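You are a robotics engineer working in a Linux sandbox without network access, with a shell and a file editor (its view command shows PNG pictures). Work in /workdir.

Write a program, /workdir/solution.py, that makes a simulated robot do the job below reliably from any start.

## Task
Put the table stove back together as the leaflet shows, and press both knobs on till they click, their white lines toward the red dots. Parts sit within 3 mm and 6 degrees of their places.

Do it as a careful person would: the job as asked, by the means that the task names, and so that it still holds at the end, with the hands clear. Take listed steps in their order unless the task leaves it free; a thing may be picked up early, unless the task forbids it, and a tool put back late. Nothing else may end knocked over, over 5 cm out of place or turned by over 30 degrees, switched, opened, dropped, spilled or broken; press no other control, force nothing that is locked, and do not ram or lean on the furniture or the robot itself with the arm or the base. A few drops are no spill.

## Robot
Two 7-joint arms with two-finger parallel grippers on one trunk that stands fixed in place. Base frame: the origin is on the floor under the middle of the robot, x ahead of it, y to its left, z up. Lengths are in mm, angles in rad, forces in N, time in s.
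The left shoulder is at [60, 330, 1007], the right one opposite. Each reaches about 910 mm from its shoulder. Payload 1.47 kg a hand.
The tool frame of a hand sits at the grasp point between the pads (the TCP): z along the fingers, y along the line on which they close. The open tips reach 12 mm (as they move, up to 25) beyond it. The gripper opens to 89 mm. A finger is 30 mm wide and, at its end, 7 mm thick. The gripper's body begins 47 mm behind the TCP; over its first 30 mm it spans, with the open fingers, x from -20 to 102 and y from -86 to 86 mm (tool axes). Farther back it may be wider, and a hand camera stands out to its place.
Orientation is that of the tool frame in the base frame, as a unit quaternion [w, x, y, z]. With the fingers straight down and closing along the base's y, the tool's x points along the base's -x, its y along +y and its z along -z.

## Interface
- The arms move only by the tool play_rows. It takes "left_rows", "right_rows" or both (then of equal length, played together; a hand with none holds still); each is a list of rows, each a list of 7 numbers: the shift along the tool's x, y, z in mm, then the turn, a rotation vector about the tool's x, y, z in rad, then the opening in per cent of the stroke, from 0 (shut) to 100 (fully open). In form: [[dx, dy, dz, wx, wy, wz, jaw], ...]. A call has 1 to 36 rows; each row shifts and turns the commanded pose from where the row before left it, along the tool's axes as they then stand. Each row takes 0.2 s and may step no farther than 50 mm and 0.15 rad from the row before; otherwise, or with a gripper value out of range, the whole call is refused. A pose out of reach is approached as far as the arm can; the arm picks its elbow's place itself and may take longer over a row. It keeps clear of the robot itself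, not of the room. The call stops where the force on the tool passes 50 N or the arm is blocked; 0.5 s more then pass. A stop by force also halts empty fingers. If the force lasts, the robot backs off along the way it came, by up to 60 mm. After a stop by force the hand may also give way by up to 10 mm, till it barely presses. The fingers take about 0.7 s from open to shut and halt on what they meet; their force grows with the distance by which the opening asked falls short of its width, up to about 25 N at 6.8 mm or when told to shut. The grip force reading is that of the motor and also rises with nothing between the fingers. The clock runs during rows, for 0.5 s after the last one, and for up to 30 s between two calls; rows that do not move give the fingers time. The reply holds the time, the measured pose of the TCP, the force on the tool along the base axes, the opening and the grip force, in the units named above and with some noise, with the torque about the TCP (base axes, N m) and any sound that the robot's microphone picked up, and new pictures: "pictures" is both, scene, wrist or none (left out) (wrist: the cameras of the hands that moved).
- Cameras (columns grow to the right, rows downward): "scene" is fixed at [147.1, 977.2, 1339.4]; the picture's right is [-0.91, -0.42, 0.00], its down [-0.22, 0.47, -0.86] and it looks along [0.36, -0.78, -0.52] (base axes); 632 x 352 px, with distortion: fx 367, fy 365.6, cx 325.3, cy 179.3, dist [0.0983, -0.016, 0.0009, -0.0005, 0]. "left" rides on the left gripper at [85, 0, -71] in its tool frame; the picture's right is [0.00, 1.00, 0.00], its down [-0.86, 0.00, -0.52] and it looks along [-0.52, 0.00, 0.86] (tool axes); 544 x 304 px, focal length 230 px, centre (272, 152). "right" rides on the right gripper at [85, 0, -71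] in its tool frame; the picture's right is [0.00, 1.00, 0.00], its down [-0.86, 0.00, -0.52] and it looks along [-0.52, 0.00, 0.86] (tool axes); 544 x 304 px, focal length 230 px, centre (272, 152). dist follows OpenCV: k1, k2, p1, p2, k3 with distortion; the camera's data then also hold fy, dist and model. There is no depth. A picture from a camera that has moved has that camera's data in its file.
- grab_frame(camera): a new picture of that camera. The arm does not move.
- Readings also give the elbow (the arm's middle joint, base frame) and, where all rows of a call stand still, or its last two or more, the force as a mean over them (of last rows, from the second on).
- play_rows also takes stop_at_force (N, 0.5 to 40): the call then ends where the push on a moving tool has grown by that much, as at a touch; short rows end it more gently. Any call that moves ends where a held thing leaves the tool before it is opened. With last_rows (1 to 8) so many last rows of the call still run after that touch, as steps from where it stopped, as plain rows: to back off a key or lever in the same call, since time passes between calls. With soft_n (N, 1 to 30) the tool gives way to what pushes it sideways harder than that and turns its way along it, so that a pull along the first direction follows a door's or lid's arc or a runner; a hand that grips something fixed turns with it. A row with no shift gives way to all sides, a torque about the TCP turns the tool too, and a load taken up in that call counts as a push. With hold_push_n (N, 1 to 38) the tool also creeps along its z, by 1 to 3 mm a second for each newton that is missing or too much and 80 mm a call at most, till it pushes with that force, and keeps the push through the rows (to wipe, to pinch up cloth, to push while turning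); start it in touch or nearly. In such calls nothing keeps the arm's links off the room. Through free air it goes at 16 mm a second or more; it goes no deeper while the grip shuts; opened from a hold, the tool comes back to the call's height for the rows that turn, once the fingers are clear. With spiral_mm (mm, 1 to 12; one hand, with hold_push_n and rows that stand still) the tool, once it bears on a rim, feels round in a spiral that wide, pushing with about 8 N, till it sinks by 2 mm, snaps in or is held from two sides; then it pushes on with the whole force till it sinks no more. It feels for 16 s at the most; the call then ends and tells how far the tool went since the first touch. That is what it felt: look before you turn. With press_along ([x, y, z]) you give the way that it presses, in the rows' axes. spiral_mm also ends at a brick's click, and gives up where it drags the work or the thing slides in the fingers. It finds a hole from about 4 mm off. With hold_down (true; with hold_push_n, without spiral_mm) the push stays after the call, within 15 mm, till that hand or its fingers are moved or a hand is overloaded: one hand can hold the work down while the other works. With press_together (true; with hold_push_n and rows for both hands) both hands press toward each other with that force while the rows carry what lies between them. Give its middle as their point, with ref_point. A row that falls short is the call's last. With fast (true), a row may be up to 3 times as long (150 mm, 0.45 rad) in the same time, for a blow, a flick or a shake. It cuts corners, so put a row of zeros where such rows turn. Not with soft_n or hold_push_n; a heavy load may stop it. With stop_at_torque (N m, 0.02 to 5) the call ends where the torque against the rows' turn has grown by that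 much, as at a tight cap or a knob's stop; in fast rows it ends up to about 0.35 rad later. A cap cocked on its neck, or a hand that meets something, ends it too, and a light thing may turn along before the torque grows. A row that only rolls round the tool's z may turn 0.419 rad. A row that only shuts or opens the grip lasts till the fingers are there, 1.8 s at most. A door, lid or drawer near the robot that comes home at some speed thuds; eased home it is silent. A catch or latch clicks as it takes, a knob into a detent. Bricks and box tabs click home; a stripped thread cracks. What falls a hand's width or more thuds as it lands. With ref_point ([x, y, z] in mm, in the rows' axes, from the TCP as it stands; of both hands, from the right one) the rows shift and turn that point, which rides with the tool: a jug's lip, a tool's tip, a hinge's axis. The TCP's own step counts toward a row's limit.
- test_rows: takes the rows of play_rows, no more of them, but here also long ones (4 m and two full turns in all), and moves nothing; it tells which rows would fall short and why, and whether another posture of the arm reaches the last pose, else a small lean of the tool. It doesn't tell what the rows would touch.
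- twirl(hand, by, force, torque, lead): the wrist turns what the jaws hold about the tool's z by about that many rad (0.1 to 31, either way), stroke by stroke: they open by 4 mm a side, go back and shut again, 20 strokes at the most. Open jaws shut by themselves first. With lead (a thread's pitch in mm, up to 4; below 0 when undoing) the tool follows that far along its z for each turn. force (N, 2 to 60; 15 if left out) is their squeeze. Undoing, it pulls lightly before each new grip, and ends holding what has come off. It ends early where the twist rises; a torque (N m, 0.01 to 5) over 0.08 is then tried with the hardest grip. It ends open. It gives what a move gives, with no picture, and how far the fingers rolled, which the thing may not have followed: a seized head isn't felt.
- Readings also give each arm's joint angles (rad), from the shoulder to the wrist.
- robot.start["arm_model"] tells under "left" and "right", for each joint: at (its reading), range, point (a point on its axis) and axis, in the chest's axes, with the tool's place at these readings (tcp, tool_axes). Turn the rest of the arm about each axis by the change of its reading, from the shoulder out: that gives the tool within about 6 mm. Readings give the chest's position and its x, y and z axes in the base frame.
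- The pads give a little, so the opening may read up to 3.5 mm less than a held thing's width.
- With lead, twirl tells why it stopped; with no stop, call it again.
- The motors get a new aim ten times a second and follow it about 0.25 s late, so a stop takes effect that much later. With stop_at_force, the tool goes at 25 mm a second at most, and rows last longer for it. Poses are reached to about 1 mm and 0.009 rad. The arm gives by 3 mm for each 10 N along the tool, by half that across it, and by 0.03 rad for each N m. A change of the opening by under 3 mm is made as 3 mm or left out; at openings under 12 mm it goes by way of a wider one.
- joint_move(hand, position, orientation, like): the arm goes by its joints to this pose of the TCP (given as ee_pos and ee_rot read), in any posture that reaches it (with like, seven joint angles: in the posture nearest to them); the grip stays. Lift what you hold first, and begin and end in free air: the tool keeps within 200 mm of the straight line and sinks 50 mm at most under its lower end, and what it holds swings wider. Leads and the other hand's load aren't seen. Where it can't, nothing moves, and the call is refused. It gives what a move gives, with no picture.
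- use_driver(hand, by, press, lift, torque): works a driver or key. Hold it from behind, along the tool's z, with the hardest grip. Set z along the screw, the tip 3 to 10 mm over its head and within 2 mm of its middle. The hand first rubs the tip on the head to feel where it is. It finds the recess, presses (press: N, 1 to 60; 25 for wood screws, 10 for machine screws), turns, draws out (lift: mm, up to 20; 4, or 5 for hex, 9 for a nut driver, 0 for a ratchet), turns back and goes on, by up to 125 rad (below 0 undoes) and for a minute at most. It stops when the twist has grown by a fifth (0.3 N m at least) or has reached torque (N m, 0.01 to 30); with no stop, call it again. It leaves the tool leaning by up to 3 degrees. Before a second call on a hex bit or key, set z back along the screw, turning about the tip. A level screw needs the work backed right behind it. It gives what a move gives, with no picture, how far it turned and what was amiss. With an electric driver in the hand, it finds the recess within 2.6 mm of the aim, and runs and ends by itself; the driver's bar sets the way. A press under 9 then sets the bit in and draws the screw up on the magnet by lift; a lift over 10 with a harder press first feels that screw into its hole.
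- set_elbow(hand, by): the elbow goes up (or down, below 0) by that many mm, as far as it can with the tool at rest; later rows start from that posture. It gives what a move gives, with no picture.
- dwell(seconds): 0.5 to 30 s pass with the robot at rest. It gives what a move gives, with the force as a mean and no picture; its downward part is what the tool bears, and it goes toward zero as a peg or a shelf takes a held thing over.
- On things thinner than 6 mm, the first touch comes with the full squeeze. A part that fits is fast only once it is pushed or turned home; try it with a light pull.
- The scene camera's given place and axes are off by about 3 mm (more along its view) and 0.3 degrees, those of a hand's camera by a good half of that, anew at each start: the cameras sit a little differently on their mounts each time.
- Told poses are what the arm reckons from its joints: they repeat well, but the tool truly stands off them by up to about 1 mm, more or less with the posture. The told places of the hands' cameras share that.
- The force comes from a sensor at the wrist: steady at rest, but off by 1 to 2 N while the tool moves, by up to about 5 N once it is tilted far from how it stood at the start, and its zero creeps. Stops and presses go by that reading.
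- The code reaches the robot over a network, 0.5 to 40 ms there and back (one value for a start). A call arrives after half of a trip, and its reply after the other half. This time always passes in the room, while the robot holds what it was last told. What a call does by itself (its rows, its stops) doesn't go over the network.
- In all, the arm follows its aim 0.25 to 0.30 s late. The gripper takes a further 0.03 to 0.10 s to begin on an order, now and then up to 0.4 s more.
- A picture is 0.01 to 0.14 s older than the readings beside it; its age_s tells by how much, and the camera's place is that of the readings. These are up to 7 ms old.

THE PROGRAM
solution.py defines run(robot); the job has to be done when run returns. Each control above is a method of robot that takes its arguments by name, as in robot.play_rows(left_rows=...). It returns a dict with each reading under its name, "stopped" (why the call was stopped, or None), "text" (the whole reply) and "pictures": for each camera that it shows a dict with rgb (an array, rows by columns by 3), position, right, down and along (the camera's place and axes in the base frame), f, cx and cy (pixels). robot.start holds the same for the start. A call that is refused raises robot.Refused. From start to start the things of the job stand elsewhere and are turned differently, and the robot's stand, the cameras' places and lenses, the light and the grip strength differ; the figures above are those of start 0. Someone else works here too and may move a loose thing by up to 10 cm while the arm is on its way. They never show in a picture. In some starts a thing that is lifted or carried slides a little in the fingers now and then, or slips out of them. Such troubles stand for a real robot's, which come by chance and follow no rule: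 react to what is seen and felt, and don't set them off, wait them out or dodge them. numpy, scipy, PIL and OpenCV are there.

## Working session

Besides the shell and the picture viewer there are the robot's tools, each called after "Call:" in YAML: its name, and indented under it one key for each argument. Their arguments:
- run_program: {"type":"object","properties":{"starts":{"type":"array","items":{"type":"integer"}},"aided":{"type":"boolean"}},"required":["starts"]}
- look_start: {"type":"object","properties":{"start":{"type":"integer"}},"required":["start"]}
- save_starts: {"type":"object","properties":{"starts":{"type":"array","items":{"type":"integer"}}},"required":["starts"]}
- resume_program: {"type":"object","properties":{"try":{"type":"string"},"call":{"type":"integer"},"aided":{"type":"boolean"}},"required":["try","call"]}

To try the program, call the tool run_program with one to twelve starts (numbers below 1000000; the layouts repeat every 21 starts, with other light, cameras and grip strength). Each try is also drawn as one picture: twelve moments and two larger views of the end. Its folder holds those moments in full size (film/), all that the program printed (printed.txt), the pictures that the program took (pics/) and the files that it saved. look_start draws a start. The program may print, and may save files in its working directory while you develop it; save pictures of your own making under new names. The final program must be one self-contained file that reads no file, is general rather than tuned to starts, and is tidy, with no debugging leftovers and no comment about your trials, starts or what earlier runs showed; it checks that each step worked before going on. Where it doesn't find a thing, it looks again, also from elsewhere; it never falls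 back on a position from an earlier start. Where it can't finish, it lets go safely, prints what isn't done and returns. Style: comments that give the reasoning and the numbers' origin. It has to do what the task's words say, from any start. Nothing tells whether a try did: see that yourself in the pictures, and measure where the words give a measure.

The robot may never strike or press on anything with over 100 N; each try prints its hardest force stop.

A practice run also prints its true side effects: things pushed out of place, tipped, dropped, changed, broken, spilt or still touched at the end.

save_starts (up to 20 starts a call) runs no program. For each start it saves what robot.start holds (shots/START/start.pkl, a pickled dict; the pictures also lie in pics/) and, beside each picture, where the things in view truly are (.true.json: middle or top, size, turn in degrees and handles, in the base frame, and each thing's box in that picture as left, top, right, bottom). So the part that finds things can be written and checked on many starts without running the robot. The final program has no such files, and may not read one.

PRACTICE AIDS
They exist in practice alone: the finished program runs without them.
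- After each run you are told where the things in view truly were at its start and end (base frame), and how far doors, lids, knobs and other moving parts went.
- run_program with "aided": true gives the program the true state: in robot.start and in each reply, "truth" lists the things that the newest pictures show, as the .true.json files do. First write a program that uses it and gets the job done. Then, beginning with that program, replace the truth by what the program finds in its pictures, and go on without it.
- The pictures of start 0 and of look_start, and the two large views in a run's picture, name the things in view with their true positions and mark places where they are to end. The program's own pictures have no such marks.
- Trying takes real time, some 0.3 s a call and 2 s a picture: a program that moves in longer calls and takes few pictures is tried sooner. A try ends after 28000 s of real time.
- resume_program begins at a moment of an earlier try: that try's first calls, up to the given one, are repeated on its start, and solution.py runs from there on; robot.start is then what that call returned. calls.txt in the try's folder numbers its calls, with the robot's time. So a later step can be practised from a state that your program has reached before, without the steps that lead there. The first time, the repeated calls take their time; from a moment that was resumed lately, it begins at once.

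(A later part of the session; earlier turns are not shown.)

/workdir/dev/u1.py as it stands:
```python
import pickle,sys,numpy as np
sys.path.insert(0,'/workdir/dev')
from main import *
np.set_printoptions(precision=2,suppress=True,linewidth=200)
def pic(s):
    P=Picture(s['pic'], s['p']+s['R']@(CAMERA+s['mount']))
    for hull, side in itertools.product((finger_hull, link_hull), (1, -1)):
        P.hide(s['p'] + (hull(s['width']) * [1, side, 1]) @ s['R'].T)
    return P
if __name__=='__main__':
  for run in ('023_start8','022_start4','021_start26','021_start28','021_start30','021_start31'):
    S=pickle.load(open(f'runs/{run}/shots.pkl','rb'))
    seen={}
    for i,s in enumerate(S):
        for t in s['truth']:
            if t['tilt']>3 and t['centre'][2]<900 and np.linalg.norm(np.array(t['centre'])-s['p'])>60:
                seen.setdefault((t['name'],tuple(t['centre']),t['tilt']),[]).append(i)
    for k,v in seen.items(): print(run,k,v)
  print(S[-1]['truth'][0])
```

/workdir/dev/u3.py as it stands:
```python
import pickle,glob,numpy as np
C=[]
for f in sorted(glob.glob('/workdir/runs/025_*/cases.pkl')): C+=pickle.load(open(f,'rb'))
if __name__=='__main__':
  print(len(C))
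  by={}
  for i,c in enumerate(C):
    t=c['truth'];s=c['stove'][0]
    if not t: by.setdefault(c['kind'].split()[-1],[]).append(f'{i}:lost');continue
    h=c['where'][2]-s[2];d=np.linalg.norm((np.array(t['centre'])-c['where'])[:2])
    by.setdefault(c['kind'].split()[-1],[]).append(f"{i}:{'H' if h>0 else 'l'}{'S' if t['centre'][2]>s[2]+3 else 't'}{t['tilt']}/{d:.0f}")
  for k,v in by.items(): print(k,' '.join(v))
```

```bash
cd /workdir; sed -n 520,920p dev/main.py
```

```text
        shade = self.sample(np.log(cv2.GaussianBlur(self.rgb, (0, 0), 2) + 10), pixels)
        own, around = shade[..., :1, :], shade[..., 1:, :]
        wood = shown[..., 1:] & (around[..., 0] - around[..., 1] > 0.1)
        # A shadow or a streak of grain goes on to one side at least; a part differs from all.
        contrast = np.sort(np.where(wood, np.linalg.norm(around - own, axis=-1), 9))[..., 2]
        contrast *= shown[..., 0] & (wood.mean(-1) > 0.55)
        return places[(contrast == maximum_filter(contrast, 15)) & (contrast > 0.35)]

    def spot_stove(self):
        """The stove's place and yaw, from a pair of red dots with washers beside them, or None."""
        red, green, blue = np.moveaxis(self.rgb + 10, 2, 0)
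        # The dots are as blue as they are green; wood and brass are not.
        redness = (red - green - 2 * abs(green - blue)) / (red + green + blue)
        _, _, stats, middles = cv2.connectedComponentsWithStats((redness > 0.1).astype(np.uint8))
        best, stove = 0.6, None
        for pair in itertools.permutations(middles[1:][np.argsort(-stats[1:, 4])[:12]], 2):
            left, right = self.cast(np.array(pair), self.origin[2] - 1) - self.origin
            drop = 2 * SPINDLE[1] / apart(left, right)      # their known distance gives their depth
            p = self.origin + drop * (left + right) / 2
            yaw = np.degrees(np.arctan2(*(left - right)[1::-1])) - 90
            if drop < 700 and match([self], PANEL, p, rot_z(yaw), 0.9, 0.8) > 0.25:
                ray = (p - self.origin) / drop
                freedoms = [(slide(ray), 8, 1), (spin(Z), 1.5, 0.5), (slide(X), 0, 1), (slide(Y), 0, 1)]
                amounts, _ = fit([self], STOVE, p, rot_z(yaw), freedoms)
                p, yaw = p + amounts[0] * ray + [*amounts[2:], 0], wrap(yaw + amounts[1])
                score = match([self], PANEL, p, rot_z(yaw), 0, 0.8)
                if score > best:
                    best, stove = score, (p, yaw)
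        return stove


def match(pictures, outline, p, axes, blur, share, wary=0):
    """1 where every sample lies on an edge that runs its way, about 0 on anything else. The
    figure is cut where less than the given share of the outline is in view. A wary match makes
    less of straight edges, which a circle that is seen edge on would fit."""
    agreeing, striped, seen, facing = np.sum([picture.tally(outline, p, axes, blur) for picture in pictures], axis=0)
    return (agreeing - wary * striped) / np.maximum(seen, share * facing + 1e-9)


def fit(pictures, outline, p, axes, freedoms, share=0.5):
    """Move an outline from a pose to where it suits the pictures best. Each freedom is a motion
    (see slide and spin), how far to try it either way, and the step to try it in. Returns the
    amount of each motion, and the match."""
    motions = np.array([motion for motion, _, _ in freedoms])

    def pose(amounts):
        motion = amounts @ motions
        return p + motion[..., :3], Rotation.from_rotvec(motion[..., 3:]).as_matrix() @ axes

    def misses(amounts):
        # The last terms hold a motion in place that the edges say nothing about.
        return np.concatenate([snap(*pose(amounts)) for snap in snaps] + [0.02 * (amounts - first)])

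    grid = np.array(list(itertools.product(
        *(np.arange(-(reach // step), reach // step + 1) * float(step) for _, reach, step in freedoms))))
    best = first = grid[np.argmax(match(pictures, outline, *pose(grid), 0.9, share))]
    for span in (2.5, 2, 1.5):
        snaps = [picture.snap(outline, *pose(best), span) for picture in pictures]
        best = least_squares(misses, best, method='lm').x
    return best, float(match(pictures, outline, *pose(best), 0, share))


def hunt(pictures, kind, centre, possible):
    """The likeliest ways in which a part lies within 75 mm of a point, each with its match.
    Of a great many random guesses (middle and lean) that the function given deems possible, the
    better ones are varied ever more finely, on edges that are blurred ever less."""
    random = np.random.default_rng(0)
    solid = joined(kind.circles, kind.sides)
    probe = thinned(solid, 48)

    def poses(guesses):
        yaws = np.degrees(np.arctan2(guesses[:, 4], guesses[:, 3]))
        axes = leaning(guesses[:, 3:]) @ rot_z(yaws)
        return guesses[:, :3] - kind.height / 2 * axes[..., 2], axes

    def rate(guesses, blur):
        feet, axes = poses(guesses)
        good, scores = np.flatnonzero(possible(kind, feet, axes[..., 2])), np.full(len(guesses), -1.)
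        for first in range(0, len(good), 5000):
            some = good[first:first + 5000]
            scores[some] = match(pictures, probe, feet[some], axes[some], blur, 0.6, wary=0.6)
        return scores

    steepest = 90 if kind.small else 60
    guesses = np.r_[centre, 0, 0] + random.uniform(-1, 1, (500000, 5)) * [75, 75, 75, steepest, steepest]
    spread, blur = np.r_[kind.radius * np.array([0.12, 0.12, 0.25]), 15, 15], max(kind.radius / 12, 2)
    scores = rate(guesses, blur)
    for count in 2 ** np.arange(10, 2, -1):
        kept = guesses[np.argsort(-scores)[:count], None]
        varied = kept + spread * random.normal(size=(count, 50, 5)) * random.uniform(size=(count, 50, 1))
        scores = rate(varied.reshape(-1, 5), blur).reshape(count, -1)
        guesses, scores = varied[np.arange(count), scores.argmax(1)], scores.max(1)
        spread, blur = 0.8 * spread, max(0.75 * blur, 0.9)

    found, outline = [], joined(solid, kind.marks)
    for p, axes in zip(*poses(guesses)):
        freedoms = [(motion, 0, 1) for motion in (slide(X), slide(Y), slide(Z), spin(axes[:, 0]), spin(axes[:, 1]))]
        amounts, _ = fit(pictures, solid, p, axes, freedoms, 0.6)
        thing = Thing.of(kind, p + amounts[:3], axes @ leaning(amounts[3:]))
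        if not kind.round:
            amounts, _ = fit(pictures, outline, thing.p, thing.axes, [(spin(thing.axes[:, 2]), kind.period / 2, 2)], 0.6)
            thing = replace(thing, yaw=thing.yaw + amounts[0])
        found.append((thing, match(pictures, outline, thing.p, thing.axes, 0, 0.6, wary=0.6)))
    return found


class Hand:
    """One arm with its gripper and camera."""

    def __init__(self, robot, name):
        self.robot, self.name, self.reply = robot, name, robot.start
        self.side = 1 if name == 'left' else -1
        self.shoulder = np.array([60, 330 * self.side, 1007])
        self.rest = Pose(self.shoulder + [300, 110 * self.side, 53], 0, 10)
        self.opening = FULL_OPENING
        self.mount_errors = []
        self.sounds = ''

    def read(self, name):
        return self.reply[f'{self.name}_{name}']

    @property
    def p(self):
        return np.array(self.read('ee_pos'), float)

    @property
    def axes(self):
        return Rotation.from_quat(np.roll(self.read('ee_rot'), -1)).as_matrix()

    @property
    def joints(self):
        return np.array(self.read('joint angles'))

    @property
    def pose(self):
        """The yaw is counted on through the last joint, so that a turn never runs into its stop."""
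        return Pose.of(self.p, self.axes, self.bearing(self.p) + self.side * np.degrees(self.joints[6]))

    def bearing(self, p):
        return np.degrees(np.arctan2(*(p - self.shoulder)[1::-1]))

    def slack(self, pose):
        """Reach to spare. By the arm's model, the wrist lies on a circle of radius 76 mm, 247 mm
        behind the TCP, and gets 649 mm from the shoulder at the most."""
        along = pose.axes[:, 2]
        arm = pose.p - 247 * along - self.shoulder
        return 649 - np.hypot(arm @ along, np.linalg.norm(np.cross(arm, along)) - 76)

    def play(self, rows, **options):
        """Returns why the rows were stopped, or None."""
        jaw = 100 * self.opening / FULL_OPENING
        for first in range(0, len(rows), 36):
            part = [[*map(float, row), jaw] for row in rows[first:first + 36]]
            self.reply = self.robot.play_rows(**{f'{self.name}_rows': part}, **options)
            self.sounds += str(self.reply.get('heard', ''))
            if self.reply['stopped']:
                break
        return self.reply['stopped']

    def move(self, *way, step=30, **options):
        """Go through the poses in straight lines, by at most step mm and 7 degrees a row; a last
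        row at rest lets the arm catch up, as a picture is a little older than its readings."""
        p, axes, rows = self.p, self.axes, []
        for start, end in zip((self.pose, *way), way):
            for pose in start.toward(end, step, 7):
                swing = Rotation.from_matrix(axes.T @ pose.axes).as_rotvec()
                pieces = int(np.linalg.norm(swing) / 0.14) + 1
                rows += [[*(pose.p - p) @ axes, *swing / pieces]] + [[0, 0, 0, *swing / pieces]] * (pieces - 1)
                p, axes = pose.p, pose.axes
        return self.play(rows + [[0] * 6], **options)

    def is_at(self, pose):
        return np.linalg.norm(self.p - pose.p) < 4

    def unwind(self):
        """Left to itself the elbow drifts outward, till the first joint meets its stop. This
        puts it back on top; the arm has to be at its place of rest, far from everything."""
        if abs(self.joints - REST_JOINTS)[[0, 2]].max() > np.radians(25):
            try:
                self.reply = self.robot.joint_move(hand=self.name, position=self.p.tolist(),
                                                   orientation=list(self.read('ee_rot')), like=REST_JOINTS.tolist())
            except self.robot.Refused:
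                self.reply = self.robot.set_elbow(hand=self.name, by=300)

    def set_opening(self, opening):
        self.opening = min(opening, FULL_OPENING)
        self.play([[0] * 6])

    def holds(self, grip):
        """The pads give by up to 3.5 mm."""
        return -3.5 <= self.read('gripper_width') - grip.width <= 2

    def look(self):
        """The camera sits a few mm off its nominal place, which is more than the parts' play.
        Whenever the fingers are wide open, their outline in the picture tells by how much."""
        shot = self.robot.grab_frame(camera=self.name)['pictures'][self.name]
        p, axes, opening = self.p, self.axes, self.read('gripper_width')
        picture = Picture(shot, p + axes @ CAMERA)
        if opening > FULL_OPENING - 2:
            shift, score = fit([picture], finger_outline(opening), p, axes, [(slide(a), 9, 1) for a in axes.T])
            if score > 0.75:
                self.mount_errors.append(-shift)
        if self.mount_errors:
            picture.origin = picture.origin + axes @ np.median(self.mount_errors, axis=0)
        for hull, side in itertools.product((finger_hull, link_hull), (1, -1)):
            picture.hide(p + (hull(opening) * [1, side, 1]) @ axes.T)
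        return picture


# ----------------------------------------------------------------------------------- the job

HOVER = 45      # height of the close look over a grip: the fingers then clear all but a support
SEATED = 3      # half the height of the lowest rim that a part could be standing on
PLAY = 12       # the fingers open so much wider than the part
SURE, FAINT = 0.55, 0.3     # matches of a fallen part: beyond doubt, and just worth a try


def gripping(grip, thing, turn, tilt):
    """The tool's pose for a grip on a thing; turn and tilt count in the thing's frame. Tilted
    pads are moved along the part, so that it is held near their lower corner, and are raised to
    keep that corner at the grip's height. Pads that come from the side reach past its axis."""
    axes = Pose(thing.p, turn, tilt).axes
    along_pad = -13 * np.tanh(tilt / 26)
    low = grip.low + (15 - abs(along_pad)) * abs(axes[2, 0])
    reach = tip(grip.width) - max(0, abs(tilt) - 45) / 7
    p = rot_z(turn) @ [-grip.out, 0, low] - axes @ [along_pad, 0, reach]
    return Pose.of(thing.p + thing.axes @ p, thing.axes @ axes, thing.yaw + turn)


@dataclass(frozen=True)
class Plan:
    cost: float
    hand: Hand
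    grip: Grip
    tilt: float
    pick_turn: float    # the tool's yaw against the part's, where it is taken
    put_turn: float     # and against the yaw of its goal


@dataclass
class Load:
    plan: Plan
    origin: Thing       # as it lay when it was taken
    foot: np.ndarray    # these two in the tool frame
    axis: np.ndarray


class Job:
    def __init__(self, robot):
        self.hands = [Hand(robot, 'left'), Hand(robot, 'right')]
        self.stove, self.stove_yaw = None, None
        self.loose = []     # the parts that are known to lie about
        self.sites = []     # the parts as they first stood, and so places known to be on the table
        self.done = []      # the steps done
        self.load = None

    # ---- what stands where

    @property
    def table(self):
        return self.stove[2] - STOVE_HEIGHT

    def on_table(self, thing):
        return thing.upright and abs(thing.p[2] - self.table) < SEATED

    def on_stove(self, points):
        return self.stove + points @ rot_z(self.stove_yaw).T

    def goal(self, step):
        return Thing(step.kind, self.on_stove(step.place), self.stove_yaw + step.kind.yaw)

    def over_stove(self, points):
        """Level distance outside the stove's sides, below 0 inside."""
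        local = ((points - self.stove) @ rot_z(self.stove_yaw))[..., :2]
        return (abs(local - STOVE_MIDDLE) - STOVE_HALF).max(-1)

    def drums(self, but=None):
        """The parts and the stove's pegs, each as the foot, radius and height of a drum."""
        pegs = [(p, radius, PEG_HEIGHT) for place, radius in ((BURNER, 24), (SPINDLE, 4))
                for p in self.on_stove(mirrored(place))]
        return pegs + [t.drum for t in self.loose + [self.goal(step) for step in self.done] if t is not but]

    def clearance(self, points, drums, weight=1):
        """The least gap between the points and the table, the stove or the drums. A gap in
        height counts by the weight."""
        z = points[:, 2]
        gaps = [weight * (z - self.table), np.maximum(self.over_stove(points), weight * (z - self.stove[2]))]
        return np.min(gaps + [np.maximum(apart(points, p) - radius, weight * (z - p[2] - height))
                              for p, radius, height in drums])

    def ground(self, points, margin):
        """How high things reach within a margin round each point. The table counts as covered
        with small parts, since somebody may have moved one."""
        table = self.table + KNOB.height
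        heights = [np.where(self.over_stove(points) < margin, self.stove[2], table)]
        return np.max(heights + [np.where(apart(points, p) < radius + margin, p[2] + height, table)
                                 for p, radius, height in self.drums()], axis=0)

    def could_rest(self, kind, feet, axes):
        """Whether parts with these feet and axes are neither in the air nor sunk into the table
        or the stove. The corner of the drum round a leaning part is empty, and may sink."""
        bottoms, _, _ = drum(kind, feet, axes)
        floor = np.where(self.over_stove(bottoms) < 0, self.stove[2], self.table) - 12 * apart(axes, Z)
        return (bottoms[:, 2] > floor - 3) & (bottoms[:, 2] < self.ground(bottoms, kind.radius) + 5) & (axes[:, 2] > 0)

    def hidden(self, thing, pose):
        """The share of a thing's foot that the stove hides from the camera of a hand at this pose."""
        camera, rim = pose.p + pose.axes @ CAMERA, thing.p + circle(thing.kind.radius, 0)[:, 0]
        rise = (self.stove[2] - thing.p[2]) / (camera[2] - thing.p[2])
        return np.mean(self.over_stove(rim + rise * (camera - rim)) < 0) if self.on_table(thing) else 0

    def free_height(self):
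        """With the TCP this high, the finger tips pass over everything with 20 mm to spare."""
        return max(p[2] + height for p, _, height in self.drums()) + 50

    # ---- getting about

    def route(self, start, end):
        """The leaflet stands behind the stove, so a way to or from back there goes round it."""
        near, far = sorted((start, end), key=lambda pose: pose.p[0])
        corner = max(near.p[0], self.on_stove(BURNER)[0])
        return [start, far.moved((corner - far.p[0]) * X), end] if far.p[0] > corner + 40 else [start, end]

    def cross(self, hand, pose):
        """Rise over everything, cross and come down."""
        if self.stove is None:
            return hand.move(pose)
        z = self.free_height()
        return hand.move(*self.route(hand.pose.at_least(z), pose.at_least(z)), pose)

    def park(self, hand):
        self.cross(hand, hand.rest)
        hand.unwind()

    def travel(self, hand, pose):
        """Bring an empty hand to a pose, with the other out of the way. An arm that falls short,
        or whose upper arm has rolled over by a quarter turn, sets out afresh from its rest."""
        for other in self.hands:
            if other is not hand and not other.is_at(other.rest):
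                self.park(other)
        self.cross(hand, pose)
        if not hand.is_at(pose) or abs(hand.joints[2]) > np.pi / 2:
            self.park(hand)
            self.cross(hand, pose)
        return hand.is_at(pose)

    def skimming(self, pose):
        """A pose of the loaded hand, brought to the height at which all clears by 12 mm."""
        load = self.load
        points = pose.p + hand_hull(load.plan.grip.width) @ pose.axes.T
        bottom, radius, _ = drum(load.origin.kind, pose.p + pose.axes @ load.foot, pose.axes @ load.axis)
        return pose.up(12 + max((self.ground(points, 15) - points[:, 2]).max(),
                                self.ground(bottom, radius + 15) - bottom[2]))

    def check_hold(self):
        if not self.load.plan.hand.holds(self.load.plan.grip):
            raise Setback('it slipped out of the fingers')

    def carry(self, pose):
        """Take the load to a pose. It goes low and at 100 mm/s, so that a part that slips out
        is neither thrown nor falls far."""
        hand = self.load.plan.hand
        self.check_hold()
        corners = self.route(hand.pose, replace(pose, p=np.r_[pose.p[:2], hand.p[2]]))
        way = corners[:1] + [between for a, b in itertools.pairwise(corners) for between in a.toward(b, 18, 7)]
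        way = [self.skimming(between) for between in way]
        heights = maximum_filter([between.p[2] for between in way], 3)      # so the steps between clear, too
        heights[-1] = max(heights[-1], pose.p[2])
        hand.move(*map(Pose.at_least, way, heights), pose, step=20)
        self.check_hold()
        if not hand.is_at(pose):
            raise Setback('the arm did not get there')

    # ---- finding things

    def look(self, hand):
        picture = hand.look()
        if self.stove is not None:
            corners = [(*(STOVE_MIDDLE + STOVE_HALF * signs), 0) for signs in itertools.product((1, -1), repeat=2)]
            picture.hide(self.on_stove(np.array(corners)), below=self.stove[2] - 8)
        return picture

    def look_down(self, point, height, hand=None):
        """A picture straight down on a point, or from as near to above it as the arm reaches."""
        hand = hand or self.hands[int(point[1] < 0)]
        pose = Pose(point + height * Z, 0, CAMERA_TILT)
        pose = pose.moved(-pose.axes @ CAMERA)
        if self.stove is not None:
            pose = pose.at_least(self.free_height())
        while hand.slack(pose) < 20 and apart(pose.p, hand.shoulder) > 300:
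            pose = pose.moved(0.02 * (hand.shoulder - pose.p) * [1, 1, 0])
        self.travel(hand, pose)
        if hand.opening < FULL_OPENING:
            hand.set_opening(FULL_OPENING)
        return self.look(hand)

    def find_stove(self, hand):
        """Look over the space before the robot from a little above its shoulders, then look at
        the stove from close by, with both burners in view for a long base line."""
        views = [(x, y * hand.side) for x in (570, 700, 450) for y in (100, 350, -100)]
        for x, y in views:
```

```bash
cd /workdir; sed -n 920,1317p dev/main.py
```

```text
        for x, y in views:
            stove = self.look_down(np.array([x, y, hand.shoulder[2]]), 150, hand).spot_stove()
            if stove:
                stove = self.look_down(stove[0] + rot_z(stove[1]) @ [20, 0, 0], 250, hand).spot_stove()
            if stove and hand.mount_errors:
                self.stove, self.stove_yaw = stove
                return
        raise Trouble('the stove was not found')

    def wanted(self, kind):
        return sum(step.kind is kind for step in STEPS if step not in self.done)

    def known(self, kind):
        return [t for t in self.loose if t.kind.name == kind.name]

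    def scan(self, point, height=330):
        """Look down on a point of the table and take note of all parts that stand in view."""
        picture = self.look_down(np.r_[point[:2], self.table], height)
        found = [sighting for kind in dict.fromkeys(step.kind for step in STEPS) if self.wanted(kind)
                 for sighting in picture.spot(kind, self.table)]
        fresh = [t for t in self.loose if not self.on_table(t)]
        # A knob's disc would pass for a cap, so knobs have the first claim on a place.
        for thing, _ in sorted(found, key=lambda f: (f[0].kind is not KNOB, -f[1])):
            overlapped = [t for t in self.loose + fresh if apart(thing.p, t.p) < thing.kind.radius + t.kind.radius - 8]
            if any(t in fresh for t in overlapped):
                continue
            fresh.append(thing)
            self.loose = [t for t in self.loose if t not in overlapped]
            twins = self.known(thing.kind)
            if len(twins) >= self.wanted(thing.kind):     # then one of them has been moved
                stale = [t for t in twins if t not in fresh]
                if not stale:
                    continue
                self.loose.remove(min(stale, key=lambda t: apart(t.p, thing.p)))
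            self.loose.append(thing)

    def viewpoints(self):
        """Points of the table round the stove; a second round looks from other places, since
        glare, fingers or the stove may hide a part from the first."""
        rounds = (((-130, 130), (-90, 420), (150, 400)), ((-170, 40), (-170, 330), (20, 330), (20, 600), (260, 450)))
        return [self.on_stove(np.array([x, y * side, -STOVE_HEIGHT]))
                for views in rounds for side in (1, -1) for x, y in views]

    def search(self, enough):
        for point in self.viewpoints():
            if not enough():
                self.scan(point)

    def choose(self, step):
        """A part that has fallen comes first; else, of two equal parts, the one on the side
        where it is to go."""
        self.search(lambda: len(self.known(step.kind)) >= self.wanted(step.kind))
        if not self.known(step.kind):
            raise Trouble(f'no {step.kind.name} was found')
        return max(self.known(step.kind), key=lambda t: (not self.on_table(t), t.p[1] * step.side))

    # ---- finding a part that has fallen

    def look_past(self, kind, point, height, hand=None):
        """Look down, and leave out the known things that could be taken for a part of this kind."""
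        picture = self.look_down(point, height, hand)
        for p, radius, top in self.drums():
            if radius < kind.radius + 14:
                picture.hide(p + joined(circle(radius + 3, 0), circle(radius + 3, top))[:, 0], below=p[2] + top + 2)
        return picture

    def inspect(self, kind, where):
        """A part that lies near a point in any way, and its match. Pictures from three sides
        give its height and its lean."""
        centre, hand = np.r_[where[:2], self.stove[2]], self.hands[int(where[1] < 0)]
        pictures = [self.look_past(kind, centre + [x, y, 0], 140 + 2 * kind.radius, hand)
                    for x, y in ((-80, 0), (-10, 70), (-10, -70))]
        found = [(thing, score if any(picture.has_colours(thing, False) for picture in pictures) else score / 2)
                 for side in (kind, kind.under) if side for thing, score in hunt(pictures, side, centre, self.could_rest)]
        # The edges of a top fit an underside just as well, but an underside has more of them.
        thing, score = max(found, key=lambda f: f[1] * (1.2 if f[0].kind.flipped else 1))
        # A lean that lifts the rim by less than 2.5 mm is within the error of the fit.
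        if kind.radius * apart(thing.axes[:, 2], Z) < 2.5:
            z = self.table if abs(thing.p[2] - self.table) < SEATED else thing.p[2]
            thing = Thing(thing.kind, np.r_[thing.middle[:2], z], thing.yaw)
        return thing, score

    def locate(self, kind, where):
        """A part that was last known to be at a point, or None. One that comes to lean on
        something stays near by; one that falls on the open table may roll a long way."""
        thing, score = self.inspect(kind, where)
        if apart(thing.middle, where) > 50 and score > FAINT:    # at the edge of the hunt, or beyond
            thing, score = self.inspect(kind, thing.middle)
        checked = [where]
        for point in sorted(self.viewpoints(), key=lambda p: apart(p, where))[:8]:
            if score >= SURE:
                break
            picture = self.look_past(kind, point, 330)
            places = [t.p for t, _ in picture.spot(kind, self.table)]
            places += list(picture.spot_strays(kind.radius, self.table + 8)) if kind.small else []
            for p in sorted(places, key=lambda p: apart(p, where)):
                beside_stove = self.over_stove(p) > 10 and p[0] < self.on_stove(BURNER)[0] + 100
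                if score < SURE and beside_stove and apart(p, point) < 250 and min(apart(p, np.array(checked))) > 40:
                    checked.append(p)
                    thing, score = max((thing, score), self.inspect(kind, p), key=lambda f: f[1])
        return thing if score > FAINT else None

    def recover(self, kind, where):
        thing = self.locate(kind, where)
        if thing:
            self.loose.append(thing)

    # ---- planning a grip

    def end_cost(self, hand, grip, thing, turn, tilt, drums):
        """How awkward it is to hold a thing so: infinite where it cannot be done."""
        pose = gripping(grip, thing, turn, tilt)
        bearing = hand.bearing(pose.p)
        twist = abs(pose.yaw - bearing)
        # The last joint turns a little farther than 160 degrees. Beyond these tilts the camera
        # or the gripper's body would be lower than the finger tips.
        if twist > 160 or not -46 < pose.tilt < 64 or abs(pose.roll) > 32:
            return np.inf
        high = max(p[2] + height for p, _, height in drums) + 85
        slack = min(hand.slack(pose), hand.slack(pose.at_least(high)))
        # The tips are meant to come close to what lies beneath, and heights are well known.
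        hull = hand_hull(min(grip.width + PLAY, FULL_OPENING))
        gap = self.clearance(pose.p + hull @ pose.axes.T, drums, np.where(hull[:, 2] > hull[:, 2].max() - 1, 10, 1))
        if slack < 8 or gap < 2:
            return np.inf
        # The wrist bends far only where the fingers point away from the shoulder.
        outward, sideways, _ = pose.axes[:, 2] @ rot_z(bearing)
        bend = max(0, np.hypot(min(outward, 0), sideways) - 0.4)
        hidden = self.hidden(thing, pose) + self.hidden(thing, pose.up(HOVER))
        return (abs(pose.tilt) / 2 + abs(pose.roll) + twist / 15 + 100 * bend
                + max(0, 25 - slack) + 4 * max(0, 10 - gap) + 15 * hidden)

    def plan(self, thing, goal, tried=()):
        """The least awkward way to take a thing to its goal with one grip, or None. The tilt
        against the part is the same at both ends; with an upright part it serves to gain reach.
        Yaws that have been tried in vain are avoided, so that the next look is from another side."""
        kind, drums, best = thing.kind, self.drums(but=thing), Plan(np.inf, *[None] * 5)
        tilts = range(-90, 91, 5) if kind.small and not thing.upright else range(-15, 46, 5)
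        for tilt, hand, grip in itertools.product(sorted(tilts, key=abs), self.hands, kind.grips):
            if thing.upright and abs(tilt) + grip.cost > best.cost:
                continue
            picks, puts = ({turn: self.end_cost(hand, grip, end, turn, tilt, drums)
                            for turn in range(-540, 541, grip.every)
                            if abs(end.yaw + turn - hand.bearing(end.p)) < 175} for end in (thing, goal))
            for turn in picks:
                picks[turn] += 20 * sum(apart(p, thing.p) < 10 and abs(wrap(thing.yaw + turn - yaw)) < 40
                                        for p, yaw in tried)
            for a, b in itertools.product(picks, puts):
                if (a - b) % kind.period == 0 and grip.cost + picks[a] + puts[b] < best.cost:
                    best = Plan(grip.cost + picks[a] + puts[b], hand, grip, tilt, a, b)
        return best if best.hand else None

    def plan_relay(self, thing, site, tried):
        """A plan to set a part down on a site of the table, and its goal there; or None. The
        hand tilts through 108 degrees at the most, so a part that lies upside down is let go
        still leaning by up to 72 degrees, from where it topples onto its foot."""
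        kind, options = thing.kind, []
        bearing = self.hands[int(site[1] < 0)].bearing(site)
        for lean in (0, 30, 45, 60, 72) if kind.small and not thing.upright else (0,):
            goal = Thing(kind, 0 * Z, bearing, tuple((lean - 180 * kind.flipped) * rot_z(bearing)[:2, 1]))
            # The pads stand out under a leaning part, so it may have to drop the last 10 mm.
            goal = replace(goal, p=site + (10 if lean else 0) * Z - goal.drum[0])
            plan = self.plan(thing, goal, tried)
            if plan:
                options.append((plan.cost + lean, plan, goal))
        return min(options, key=lambda option: option[0])[1:] if options else None

    # ---- handling a part

    def recognise(self, hand, thing, reach, lenience=1):
        picture = self.look(hand)
        seen, sure = picture.settle(thing, reach, 8)
        return seen if sure >= lenience and (thing.kind is not KNOB or picture.has_line(seen)) else None

    def grasp(self, thing, plan):
        """From above a part, go down, take it and lift it clear. Returns whether that worked."""
        hand, grip = plan.hand, plan.grip
        pose = gripping(grip, thing, plan.pick_turn, plan.tilt)
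        blocked = hand.move(pose.back(HOVER - 10), pose, step=5, stop_at_force=4)
        if not self.on_table(thing):
            ready = hand.is_at(pose)    # its height is less sure, so the tips may touch down early
        elif blocked or self.hidden(thing, pose) > 0.2:
            ready = not blocked
        else:
            still = self.recognise(hand, thing, 6, lenience=0.7)
            ready = still and apart(still.p, thing.p) < 2.5
        if ready:
            hand.set_opening(0)
            if hand.holds(grip):
                foot = (thing.p - hand.p) @ hand.axes * [1, 0, 1]   # the fingers centre it
                self.load = Load(plan, thing, foot, thing.axes[:, 2] @ hand.axes)
                hand.move(self.skimming(pose), step=10)
                return True
            hand.set_opening(grip.width + PLAY)
        hand.move(pose.back(HOVER), step=15)
        return False

    def pick(self, thing, plan):
        """Take a part that stands on the table, after a close look. Returns whether that
        worked; if not, what is known of the table is brought up to date."""
        hand, grip = plan.hand, plan.grip
        hand.opening = min(grip.width + PLAY, FULL_OPENING)
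        view = gripping(grip, thing, plan.pick_turn, plan.tilt).up(HOVER)
        if self.hidden(thing, view) > 0.2:
            view = view.moved((thing.p - view.p - view.axes @ CAMERA) * [0.8, 0.8, 0]).at_least(self.free_height())
        self.travel(hand, view)
        self.loose.remove(thing)
        seen = self.recognise(hand, thing, 9)
        if seen and apart(seen.p, thing.p) > 5:
            self.loose.append(seen)
            return False
        if seen:
            above = gripping(grip, seen, plan.pick_turn, plan.tilt).up(HOVER)
            if apart(hand.p, above.p) > 8:
                self.travel(hand, above)
            if self.grasp(seen, plan):
                return True
        self.scan(thing.p, 280)
        return False

    def peek(self, step):
        """Carry the part to where the camera sees both it and its seat. Returns the goal as it
        is seen from there, and takes note if the part has slid down in the fingers."""
        load, kind, goal = self.load, step.kind, self.goal(step)
        plan, hand = load.plan, load.plan.hand
        pose = gripping(plan.grip, goal, plan.put_turn, plan.tilt)
        if kind is not SUPPORT:     # which can be seen through
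            # Put the seat in the middle of the strip of picture that the load leaves free.
            angle, distance = np.radians(6 if kind is DISH else 16), 190 if kind is DISH else 140
            sight = CAMERA + distance * np.array([-np.sin(angle), 0, np.cos(angle)])
            pose = replace(pose, p=goal.p + (kind.entry - kind.level) * Z - pose.axes @ sight)
        for higher in (0, 20):
            self.carry(pose.at_least(self.skimming(pose).p[2]).up(higher))
            picture = self.look(hand)
            shift, score = fit([picture], step.seat, np.r_[goal.p[:2], self.stove[2]], rot_z(self.stove_yaw),
                               [(slide(X), 6, 1), (slide(Y), 6, 1)])
            if score > 0.55:
                (sunk,), score = fit([picture], kind.outline, hand.p + hand.axes @ load.foot,
                                     rot_z(hand.pose.yaw - plan.put_turn), [(slide(-Z), 12, 0.5)], 0.3)
                if sunk > 1 and score > 0.5 * kind.least:
                    load.foot = load.foot - sunk * hand.axes[2]
                return replace(goal, p=goal.p + [*shift, 0])
        raise Setback('its seat was not seen')

    def lower(self, goal, turn, margin):
        """Lower the load till it bears; that may be a margin above or below its goal. Returns
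        how far above the goal it then is."""
        plan = self.load.plan
        pose = gripping(plan.grip, goal, turn, plan.tilt)
        pose = replace(pose, p=goal.p - pose.axes @ self.load.foot)
        lowest = self.table + 1 - (hand_hull(plan.grip.width) @ pose.axes[2]).min()
        self.carry(pose.up(margin + 8))
        plan.hand.move(pose.up(margin + 6), pose.up(-margin - 4).at_least(lowest), step=2, stop_at_force=5)
        self.check_hold()
        return plan.hand.p[2] - pose.p[2]

    def let_go(self):
        """Returns where the load then is, or where it slipped out."""
        load, hand, self.load = self.load, self.load.plan.hand, None
        where = hand.p + hand.axes @ (load.foot + load.origin.kind.height / 2 * load.axis)
        hand.set_opening(load.plan.grip.width + PLAY)
        hand.move(hand.pose.back(HOVER), step=15)
        return where

    def put_back(self):
        with suppress(Setback):
            self.lower(self.load.origin, self.load.plan.pick_turn, 0)
        return self.let_go()

    def place(self, step):
        """Bring the load to its seat and let go. Returns its goal."""
        plan, hand = self.load.plan, self.load.plan.hand
        for _ in range(2):
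            goal = self.peek(step)
            height = self.lower(goal, plan.put_turn, step.kind.entry - step.kind.level)
            if height > SEATED:
                before = hand.p[2]
                hand.play([[0] * 6] * 2, hold_push_n=8, spiral_mm=4, press_along=(-hand.axes[2]).tolist())
                height += hand.p[2] - before
                self.check_hold()
            if height <= SEATED:
                self.let_go()
                return goal
        raise Setback('it did not go into its seat')

    def choose_relay(self, step, thing, tried):
        """Find a free site on the way to the part's seat. One that may topple or roll needs the
        wide space that a dish or a support has left. Failing all else, a part that lies upside
        down is first moved as it is, to where there is room to turn it."""
        seat, reach = self.goal(step), thing.kind.radius if thing.upright else max(thing.kind.radius, DISH.radius)
        sites = sorted((t.p for t in self.sites if t.kind.radius >= reach and apart(t.p, thing.p) > 30 * thing.upright),
                       key=lambda p: apart(p, thing.p) + apart(p, seat.p) / 2)

        def free(p):
            drums = self.drums(but=thing)
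            return self.over_stove(p) > reach and all(apart(p, q) > radius + thing.kind.radius + 8 for q, radius, _ in drums)

        for as_it_is in (False, True)[:1 + thing.kind.flipped]:
            for site in filter(free, sites):
                goal = Thing(thing.kind, site, 0)
                plan, goal = (self.plan(thing, goal), goal) if as_it_is else self.plan_relay(thing, site, tried) or (None, None)
                if plan and self.plan(Thing(step.kind, site, goal.yaw), seat):
                    self.scan(site, 280)
                    if free(site):
                        return plan, goal
        raise Trouble(f'no grip takes the {step.name} from where it lies')

    def relay(self, step, thing, tried):
        """Set a part upright on the table, in a place from which it can be taken to its seat."""
        plan, goal = self.choose_relay(step, thing, tried)
        tried.append((thing.p, thing.yaw + plan.pick_turn))
        plan.hand.opening = min(plan.grip.width + PLAY, FULL_OPENING)
        reached = self.travel(plan.hand, gripping(plan.grip, thing, plan.pick_turn, plan.tilt).back(HOVER))
        self.loose = [t for t in self.loose if t is not thing]
        where = thing.middle
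        if reached and self.grasp(thing, plan):
            self.lower(goal, plan.put_turn, 16)
            where = self.let_go()
        self.recover(step.kind, where)

    def press(self, knob):
        """Press a knob home with the shut finger tips; its catch takes at about 20 N. The hand
        stands upright for this, since a leaning one also pushes sideways and cocks the knob.
        Returns whether it clicked."""
        pose = Pose(knob.p + (KNOB.height + tip(0)) * Z, knob.yaw, 0)
        hand = max(self.hands, key=lambda hand: min(hand.slack(pose), 20) - apart(hand.p, pose.p) / 100)
        hand.set_opening(0)
        hand.sounds = ''
        for force in (28, 38):
            if self.travel(hand, pose.up(8)):
                hand.move(pose.up(-25), step=1.5, stop_at_force=force)
                hand.move(pose.up(HOVER), step=10)
            if 'snap' in hand.sounds or 'click' in hand.sounds:
                return True
        return False

    def confirm(self, step, hand, goal):
        """Whether a part that has been let go is seen in its place; a knob is then pressed home."""
        def in_place(thing):
            turned = 0 if step.kind.round else wrap(thing.yaw - goal.yaw, step.kind.period)
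            return thing.upright and apart(thing.p, goal.p) < 2.2 and abs(thing.p - goal.p)[2] < SEATED and abs(turned) < 4

        seen = self.recognise(hand, goal, 9)
        if not (seen and in_place(seen)):
            seen = self.locate(step.kind, goal.p)
        if seen and in_place(seen) and (step.kind is not KNOB or self.press(seen)):
            return True
        if seen:
            self.loose.append(seen)
        return False

    def do(self, step):
        tried = []
        for _ in range(12):
            thing = self.choose(step)
            plan = self.on_table(thing) and self.plan(thing, self.goal(step), tried)
            try:
                if not plan:
                    self.relay(step, thing, tried)
                elif not self.pick(thing, plan):
                    tried.append((thing.p, thing.yaw + plan.pick_turn))
                elif self.confirm(step, plan.hand, self.place(step)):
                    self.done.append(step)
                    return
            except Setback as setback:
                print(f'The {step.name}: {setback}.')
                hand = self.load.plan.hand
                held = hand.holds(self.load.plan.grip)
                self.recover(step.kind, self.put_back())
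                if held:    # then the stove may not be where it was
                    self.find_stove(hand)
        raise Trouble(f'the {step.name} could not be put in place')

    def assemble(self):
        for hand in self.hands:
            self.park(hand)
        for hand in self.hands:
            self.find_stove(hand)
        self.search(lambda: len(self.loose) == len(STEPS))
        self.sites = list(self.loose)
        for step in STEPS:
            self.do(step)

    def stand_clear(self):
        if self.load:
            self.put_back()
        for hand in self.hands:
            self.park(hand)


def run(robot):
    job = Job(robot)
    try:
        job.assemble()
        print('The stove is together, and both knobs have clicked.')
    except (Trouble, robot.Refused) as trouble:
        print(f'Stopped: {trouble}. Not done:', ', '.join(s.name for s in STEPS if s not in job.done))
    job.stand_clear()
```

```bash
cd /workdir; cat dev/harness.py; echo -------; cat dev/u9.py; echo ------; cat dev/sum.py; cat dev/sheet.py
```

```text
# ======================= development harness =======================
import pickle, builtins, sys, traceback, time as _time
np.set_printoptions(precision=1, suppress=True, linewidth=200)
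_LOG = open('log.txt', 'w'); _JL = open('joints.txt', 'w'); _SHOTS = []; _ST = dict(truth=[], t=0, n=0)
def log(*a): builtins.print(f"[{_ST['n']:3d} {_ST['t']:5.0f}]", *a, file=_LOG, flush=True)
def print(*a): log('PRINT', *a); builtins.print(*a)
def _true(kind, near):
    nm = 'stove knob' if kind.name == 'knob' else kind.name
    T = [t for t in _ST['truth'] if t['name'] == nm]
    if not T: return None
    t = min(T, key=lambda t: np.linalg.norm(np.array(t['centre']) - near))
    return np.array(t['centre']) - [0, 0, kind.height / 2], t['yaw'] + (90 if kind is KNOB else 45), t['tilt']
def _err(th):
    t = _true(th.kind, th.p)
    if not t: return 'no truth'
    return f"err {th.p - t[0]}" + ('' if th.kind.round else f" yaw {wrap(th.yaw - t[1], th.kind.period):.1f}") + (f' TILT {t[2]}' if t[2] else '')
class _Proxy:
    def __init__(s, r): s._r = r; s.start = r.start; s.Refused = r.Refused
    def __getattr__(s, name):
        f = getattr(s._r, name)
        def call(**k):
            if name == 'play_rows' and _ST.pop('drop', None):
                key = [x for x in k if x.endswith('_rows')][0]; rows = k[key]; n = _RNG.integers(1, max(2, min(len(rows) - 1, _RNG.choice([14, 20, 36]))))
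                w = min(100, (_ST['job'].load.plan.grip.width + 10) / 0.89)
                f(**{key: rows[:n] + [[*x[:6], w] for x in rows[n:n + 2]]}); _ST['n'] += 2
                r = f(**{key: [[0] * 6 + [w]] * 4}); r = f(**{key: [[0] * 7]}, pictures='both'); log('DROP at row', n, 'of', len(rows), np.array(r[key[:-4] + 'ee_pos']))
                k = {key: [[0] * 7]}; _ST['truth'] = r.get('truth', []); r['stopped'] = 'drop'; return r
            r = f(**k); _ST['n'] += 1; _ST['t'] = r.get('time', _ST['t'])
            if 'truth' in r: _ST['truth'] = r['truth']
            _ST['reply'] = r
            if name != 'grab_frame':
                hn = k.get('hand') or ('left' if 'left_rows' in k else 'right')
                if hn + '_ee_pos' in r: builtins.print(_ST['n'], name, hn, np.array(r[hn + '_ee_pos']).round(), np.degrees(r[hn + '_joint angles']).round(), np.array(r[hn + '_elbow']).round(), r[hn + '_ft_force'], file=_JL, flush=True)
            t = [l for l in r['text'].split('\n') if not l.startswith(('left_', 'right_', 'time', 'chest')) and 'allow a turn' not in l and 'as was asked' not in l]
            if t and name != 'grab_frame' and not ('stop_at_force' in k and len(t) == 1 and 'grew' in t[0]): log('   !', name, [l[:170] for l in t])
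            return r
        return call
def _wrap(cls, name, after):
    f = getattr(cls, name)
    def g(self, *a, **k):
        r = f(self, *a, **k); after(self, r, *a, **k); return r
    setattr(cls, name, g)
def _looked(h, pic):
    tag = sys._getframe(2).f_code.co_name; up = sys._getframe(3).f_code.co_name
    if up == 'g': up = sys._getframe(4).f_code.co_name
    r = _ST['reply']
    _SHOTS.append(dict(tag=f"{up}.{tag} {_ST.get('step','')}", hand=h.name, pic=r['pictures'][h.name], truth=r.get('truth', []), p=h.p, R=h.axes, width=h.read('gripper_width'),
                       mount=h.axes.T @ (pic.origin - h.p) - CAMERA, time=_ST['t'], call=_ST['n'], stove=(_ST['job'].stove, _ST['job'].stove_yaw)))
_wrap(Hand, 'look', _looked)
def _fitted(p, r, *a, **k): _ST.setdefault('fits', []).append(round(r[1], 2)); _ST['last'] = r
_wrap(Picture, 'fit', _fitted)
_wrap(Job, 'find_stove', lambda j, r, h: log('stove', j.stove, round(j.stove_yaw, 2), 'mount', np.median(h.mount_errors, 0), [t['centre'] for t in _ST['truth'] if t['name'] == 'table stove']))
_wrap(Job, 'scan', lambda j, r, p, *a, **k: log(f'scan #{len(_SHOTS)-1}', p[:2].round(), len(j.loose), [(t.kind.name, t.p, _err(t)) for t in j.loose if (_true(t.kind, t.p) and apart(_true(t.kind, t.p)[0], t.p) > 4 and not (t.kind in (DISH, KNOB, SUPPORT) and apart(_true(t.kind, t.p)[0], t.p) > 300))]))
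_wrap(Job, 'plan', lambda j, r, t, g, *a: log('plan', t.kind.name, t.p, r and f"{r.hand.name} cost {r.cost:.0f} w {r.grip.width} out {r.grip.out} tilt {r.tilt} yaw {t.yaw + r.pick_turn:.0f}>{g.yaw + r.put_turn:.0f}"))
_wrap(Job, 'recognise', lambda j, r, h, t, *a, **k: log(f'  see #{len(_SHOTS)-1}', 'match', _ST['fits'][-1], 'shift', _ST['last'][0], _err(r) if r else 'NOT SEEN ' + _err(t)))
def _peeked(j, r, step):
    h = j.load.plan.hand; t = _true(step.kind, h.p); foot = j.load.foot
    d = (t[0] - h.p) @ h.axes - foot if t else 0 * Z
    log(f'  peek #{len(_SHOTS)-1}', _ST['fits'][-2:], 'seat', r.p - j.goal(step).p, 'sunk', _ST['last'][0], 'w', h.read('gripper_width'), 'left slide', d, 'tilt', t and t[2], 'SLID' if np.linalg.norm(d) > 3 or _ST['last'][0][0] > 2.5 else '')
_si = Setback.__init__
Setback.__init__ = lambda s, m: (log('SETBACK', m), _si(s, m))[1]
_wrap(Job, 'peek', _peeked)
_wrap(Job, 'lower', lambda j, r, *a: log('  lower', round(r, 1), j.load.plan.hand.read('ft_force')))
_do = Job.do
def _do2(j, step): _ST['step'] = step.name; _do(j, step)
Job.do = _do2
_init = Job.__init__
def _init2(j, r): _init(j, r); _ST['job'] = j
Job.__init__ = _init2
_RNG = np.random.default_rng(); DROP = 0
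_carry = Job.carry
def _carry2(j, pose):
    if sys._getframe(1).f_code.co_name in DROP_IN and _RNG.random() < DROP: _ST['drop'] = True
    _carry(j, pose)
Job.carry = _carry2; DROP_IN = ('peek',)
_rec = Job.recover
def _rec2(j, kind, where):
    r = j.hands[0].robot.play_rows(left_rows=[[0] * 6 + [j.hands[0].opening / 0.89]], pictures='both')
    nm = 'stove knob' if kind.name == 'knob' else kind.name
    T = [t for t in _ST['truth'] if t['name'] == nm and all(s.kind is not kind or apart(j.goal(s).p, np.array(t['centre'])) > 5 for s in j.done)]
    t = min(T, key=lambda t: apart(np.array(t['centre']), where), default=None)
    log('LANDED', kind.name, 'from', (where - j.stove).round(), 'at', t and (np.array(t['centre']) - [0, 0, kind.height / 2] - j.stove).round(), 'tilt', t and t['tilt'])
    _rec(j, kind, where)
Job.recover = _rec2
_run = run
def run(robot):
    t0 = _time.process_time()
    try: _run(_Proxy(robot))
    except Exception: log(traceback.format_exc()); raise
    finally: log('cpu', _time.process_time() - t0); pickle.dump(_SHOTS, open('shots.pkl', 'wb'))
-------
import sys,time
from u1 import *
from u3 import C
KINDS={k.name:k for k in (s.kind for s in STEPS)}
class H: pass
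def setup(c):
    j=Job.__new__(Job);j.stove,j.stove_yaw=c['stove'];j.done=[];j.load=None;j.hands=[None,None]
    j.loose=[Thing(KINDS[n.replace('junk ','')],p,y) for n,p,y in c['known']]
    shots=iter(c['shots'])
    def look_down(*a):
        h=H();h.look=lambda:pic(next(shots));return j.look(h)
    j.look_down=look_down
    return j
if __name__=='__main__':
  idx=[int(i) for i in sys.argv[1].split(',')] if sys.argv[1]!='all' else list(range(int(sys.argv[2]),len(C),2))
  for i in idx:
    c=C[i];T=c['truth'];t0=time.time()
    if not T: continue
    j=setup(c);t,sc=j.inspect(KINDS[c['kind']],c['where'])
    L=np.hypot(*t.lean);L=180-L if t.kind.flipped else L;e=np.linalg.norm(t.middle-T['centre']+(2.5*Z if t.kind is DISH else 0))
    dy=wrap(t.yaw-T['yaw']-(90 if t.kind is KNOB else 45),t.kind.period) if not t.kind.round else 0
    print(i,c['kind'].replace('burner ',''),'tilt',T['tilt'],'d',apart(np.array(T['centre']),c['where']).round(),f"| {sc:.2f} e{e:.1f} L{L:.0f} yaw{dy:.0f} {time.time()-t0:.0f}s",'BAD' if e>3 or abs(L-T['tilt'])>5 or sc<SURE or (T['tilt']==0 and L) or (T['tilt']==0 and T['centre'][2]<772 and not j.on_table(t)) else '',flush=True)
------
import sys,glob,re
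for d in sorted(glob.glob(f'/workdir/runs/{sys.argv[1]}_*'),key=lambda d:int(d.split('start')[1])):
    L=open(d+'/log.txt').read().split('\n');print('==',d.split('/')[-1],L[-2][:30])
    for l in L:
        m=re.search(r'lower (-?[\d.]+)',l);c=re.search(r'cost (\d+)',l)
        if re.search(r'NOT SEEN|SLID|SETBACK|LANDED|TROUBLE|TILT|Stopped|slipped|Error|line \d+|None|scan.*\[\(',l) or ('!' in l and 'snap' not in l and 'since the first' not in l) or (m and abs(float(m[1]))>2 and not 8<float(m[1])<10) or (c and int(c[1])>45): print(l[:int(sys.argv[2]) if len(sys.argv)>2 else 200])
import pickle,cv2,numpy as np,sys
# sheet.py run idx,idx,... scale cols [x0,y0,x1,y1] [gamma]
S=pickle.load(open(f'/workdir/runs/{sys.argv[1]}/shots.pkl','rb'))
idx=[int(i) for i in sys.argv[2].split(',')];sc=float(sys.argv[3]);cols=int(sys.argv[4])
box=[int(i) for i in sys.argv[5].split(',')] if len(sys.argv)>5 else [0,0,544,304]
g=float(sys.argv[6]) if len(sys.argv)>6 else 1
ims=[]
for i in idx:
    im=S[i]['pic']['rgb'][box[1]:box[3],box[0]:box[2],::-1]
    im=(255*(im/255.)**g).astype(np.uint8)
    im=cv2.resize(im,None,fx=sc,fy=sc,interpolation=cv2.INTER_CUBIC)
    cv2.putText(im,f"{i} {S[i]['tag']}",(5,18),0,0.6,(0,255,255),1);ims.append(im)
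while len(ims)%cols: ims.append(ims[0]*0)
cv2.imwrite('/workdir/view/a.png',np.vstack([np.hstack(ims[i:i+cols]) for i in range(0,len(ims),cols)]))
```

```bash
cd /workdir/dev; nproc; (OMP_NUM_THREADS=1 nohup python u9.py all 0 > /tmp/u9_0.txt 2>&1 &) ; (OMP_NUM_THREADS=1 nohup python u9.py all 1 > /tmp/u9_1.txt 2>&1 &) ; sleep 1; echo started
```

```text
2
started
```

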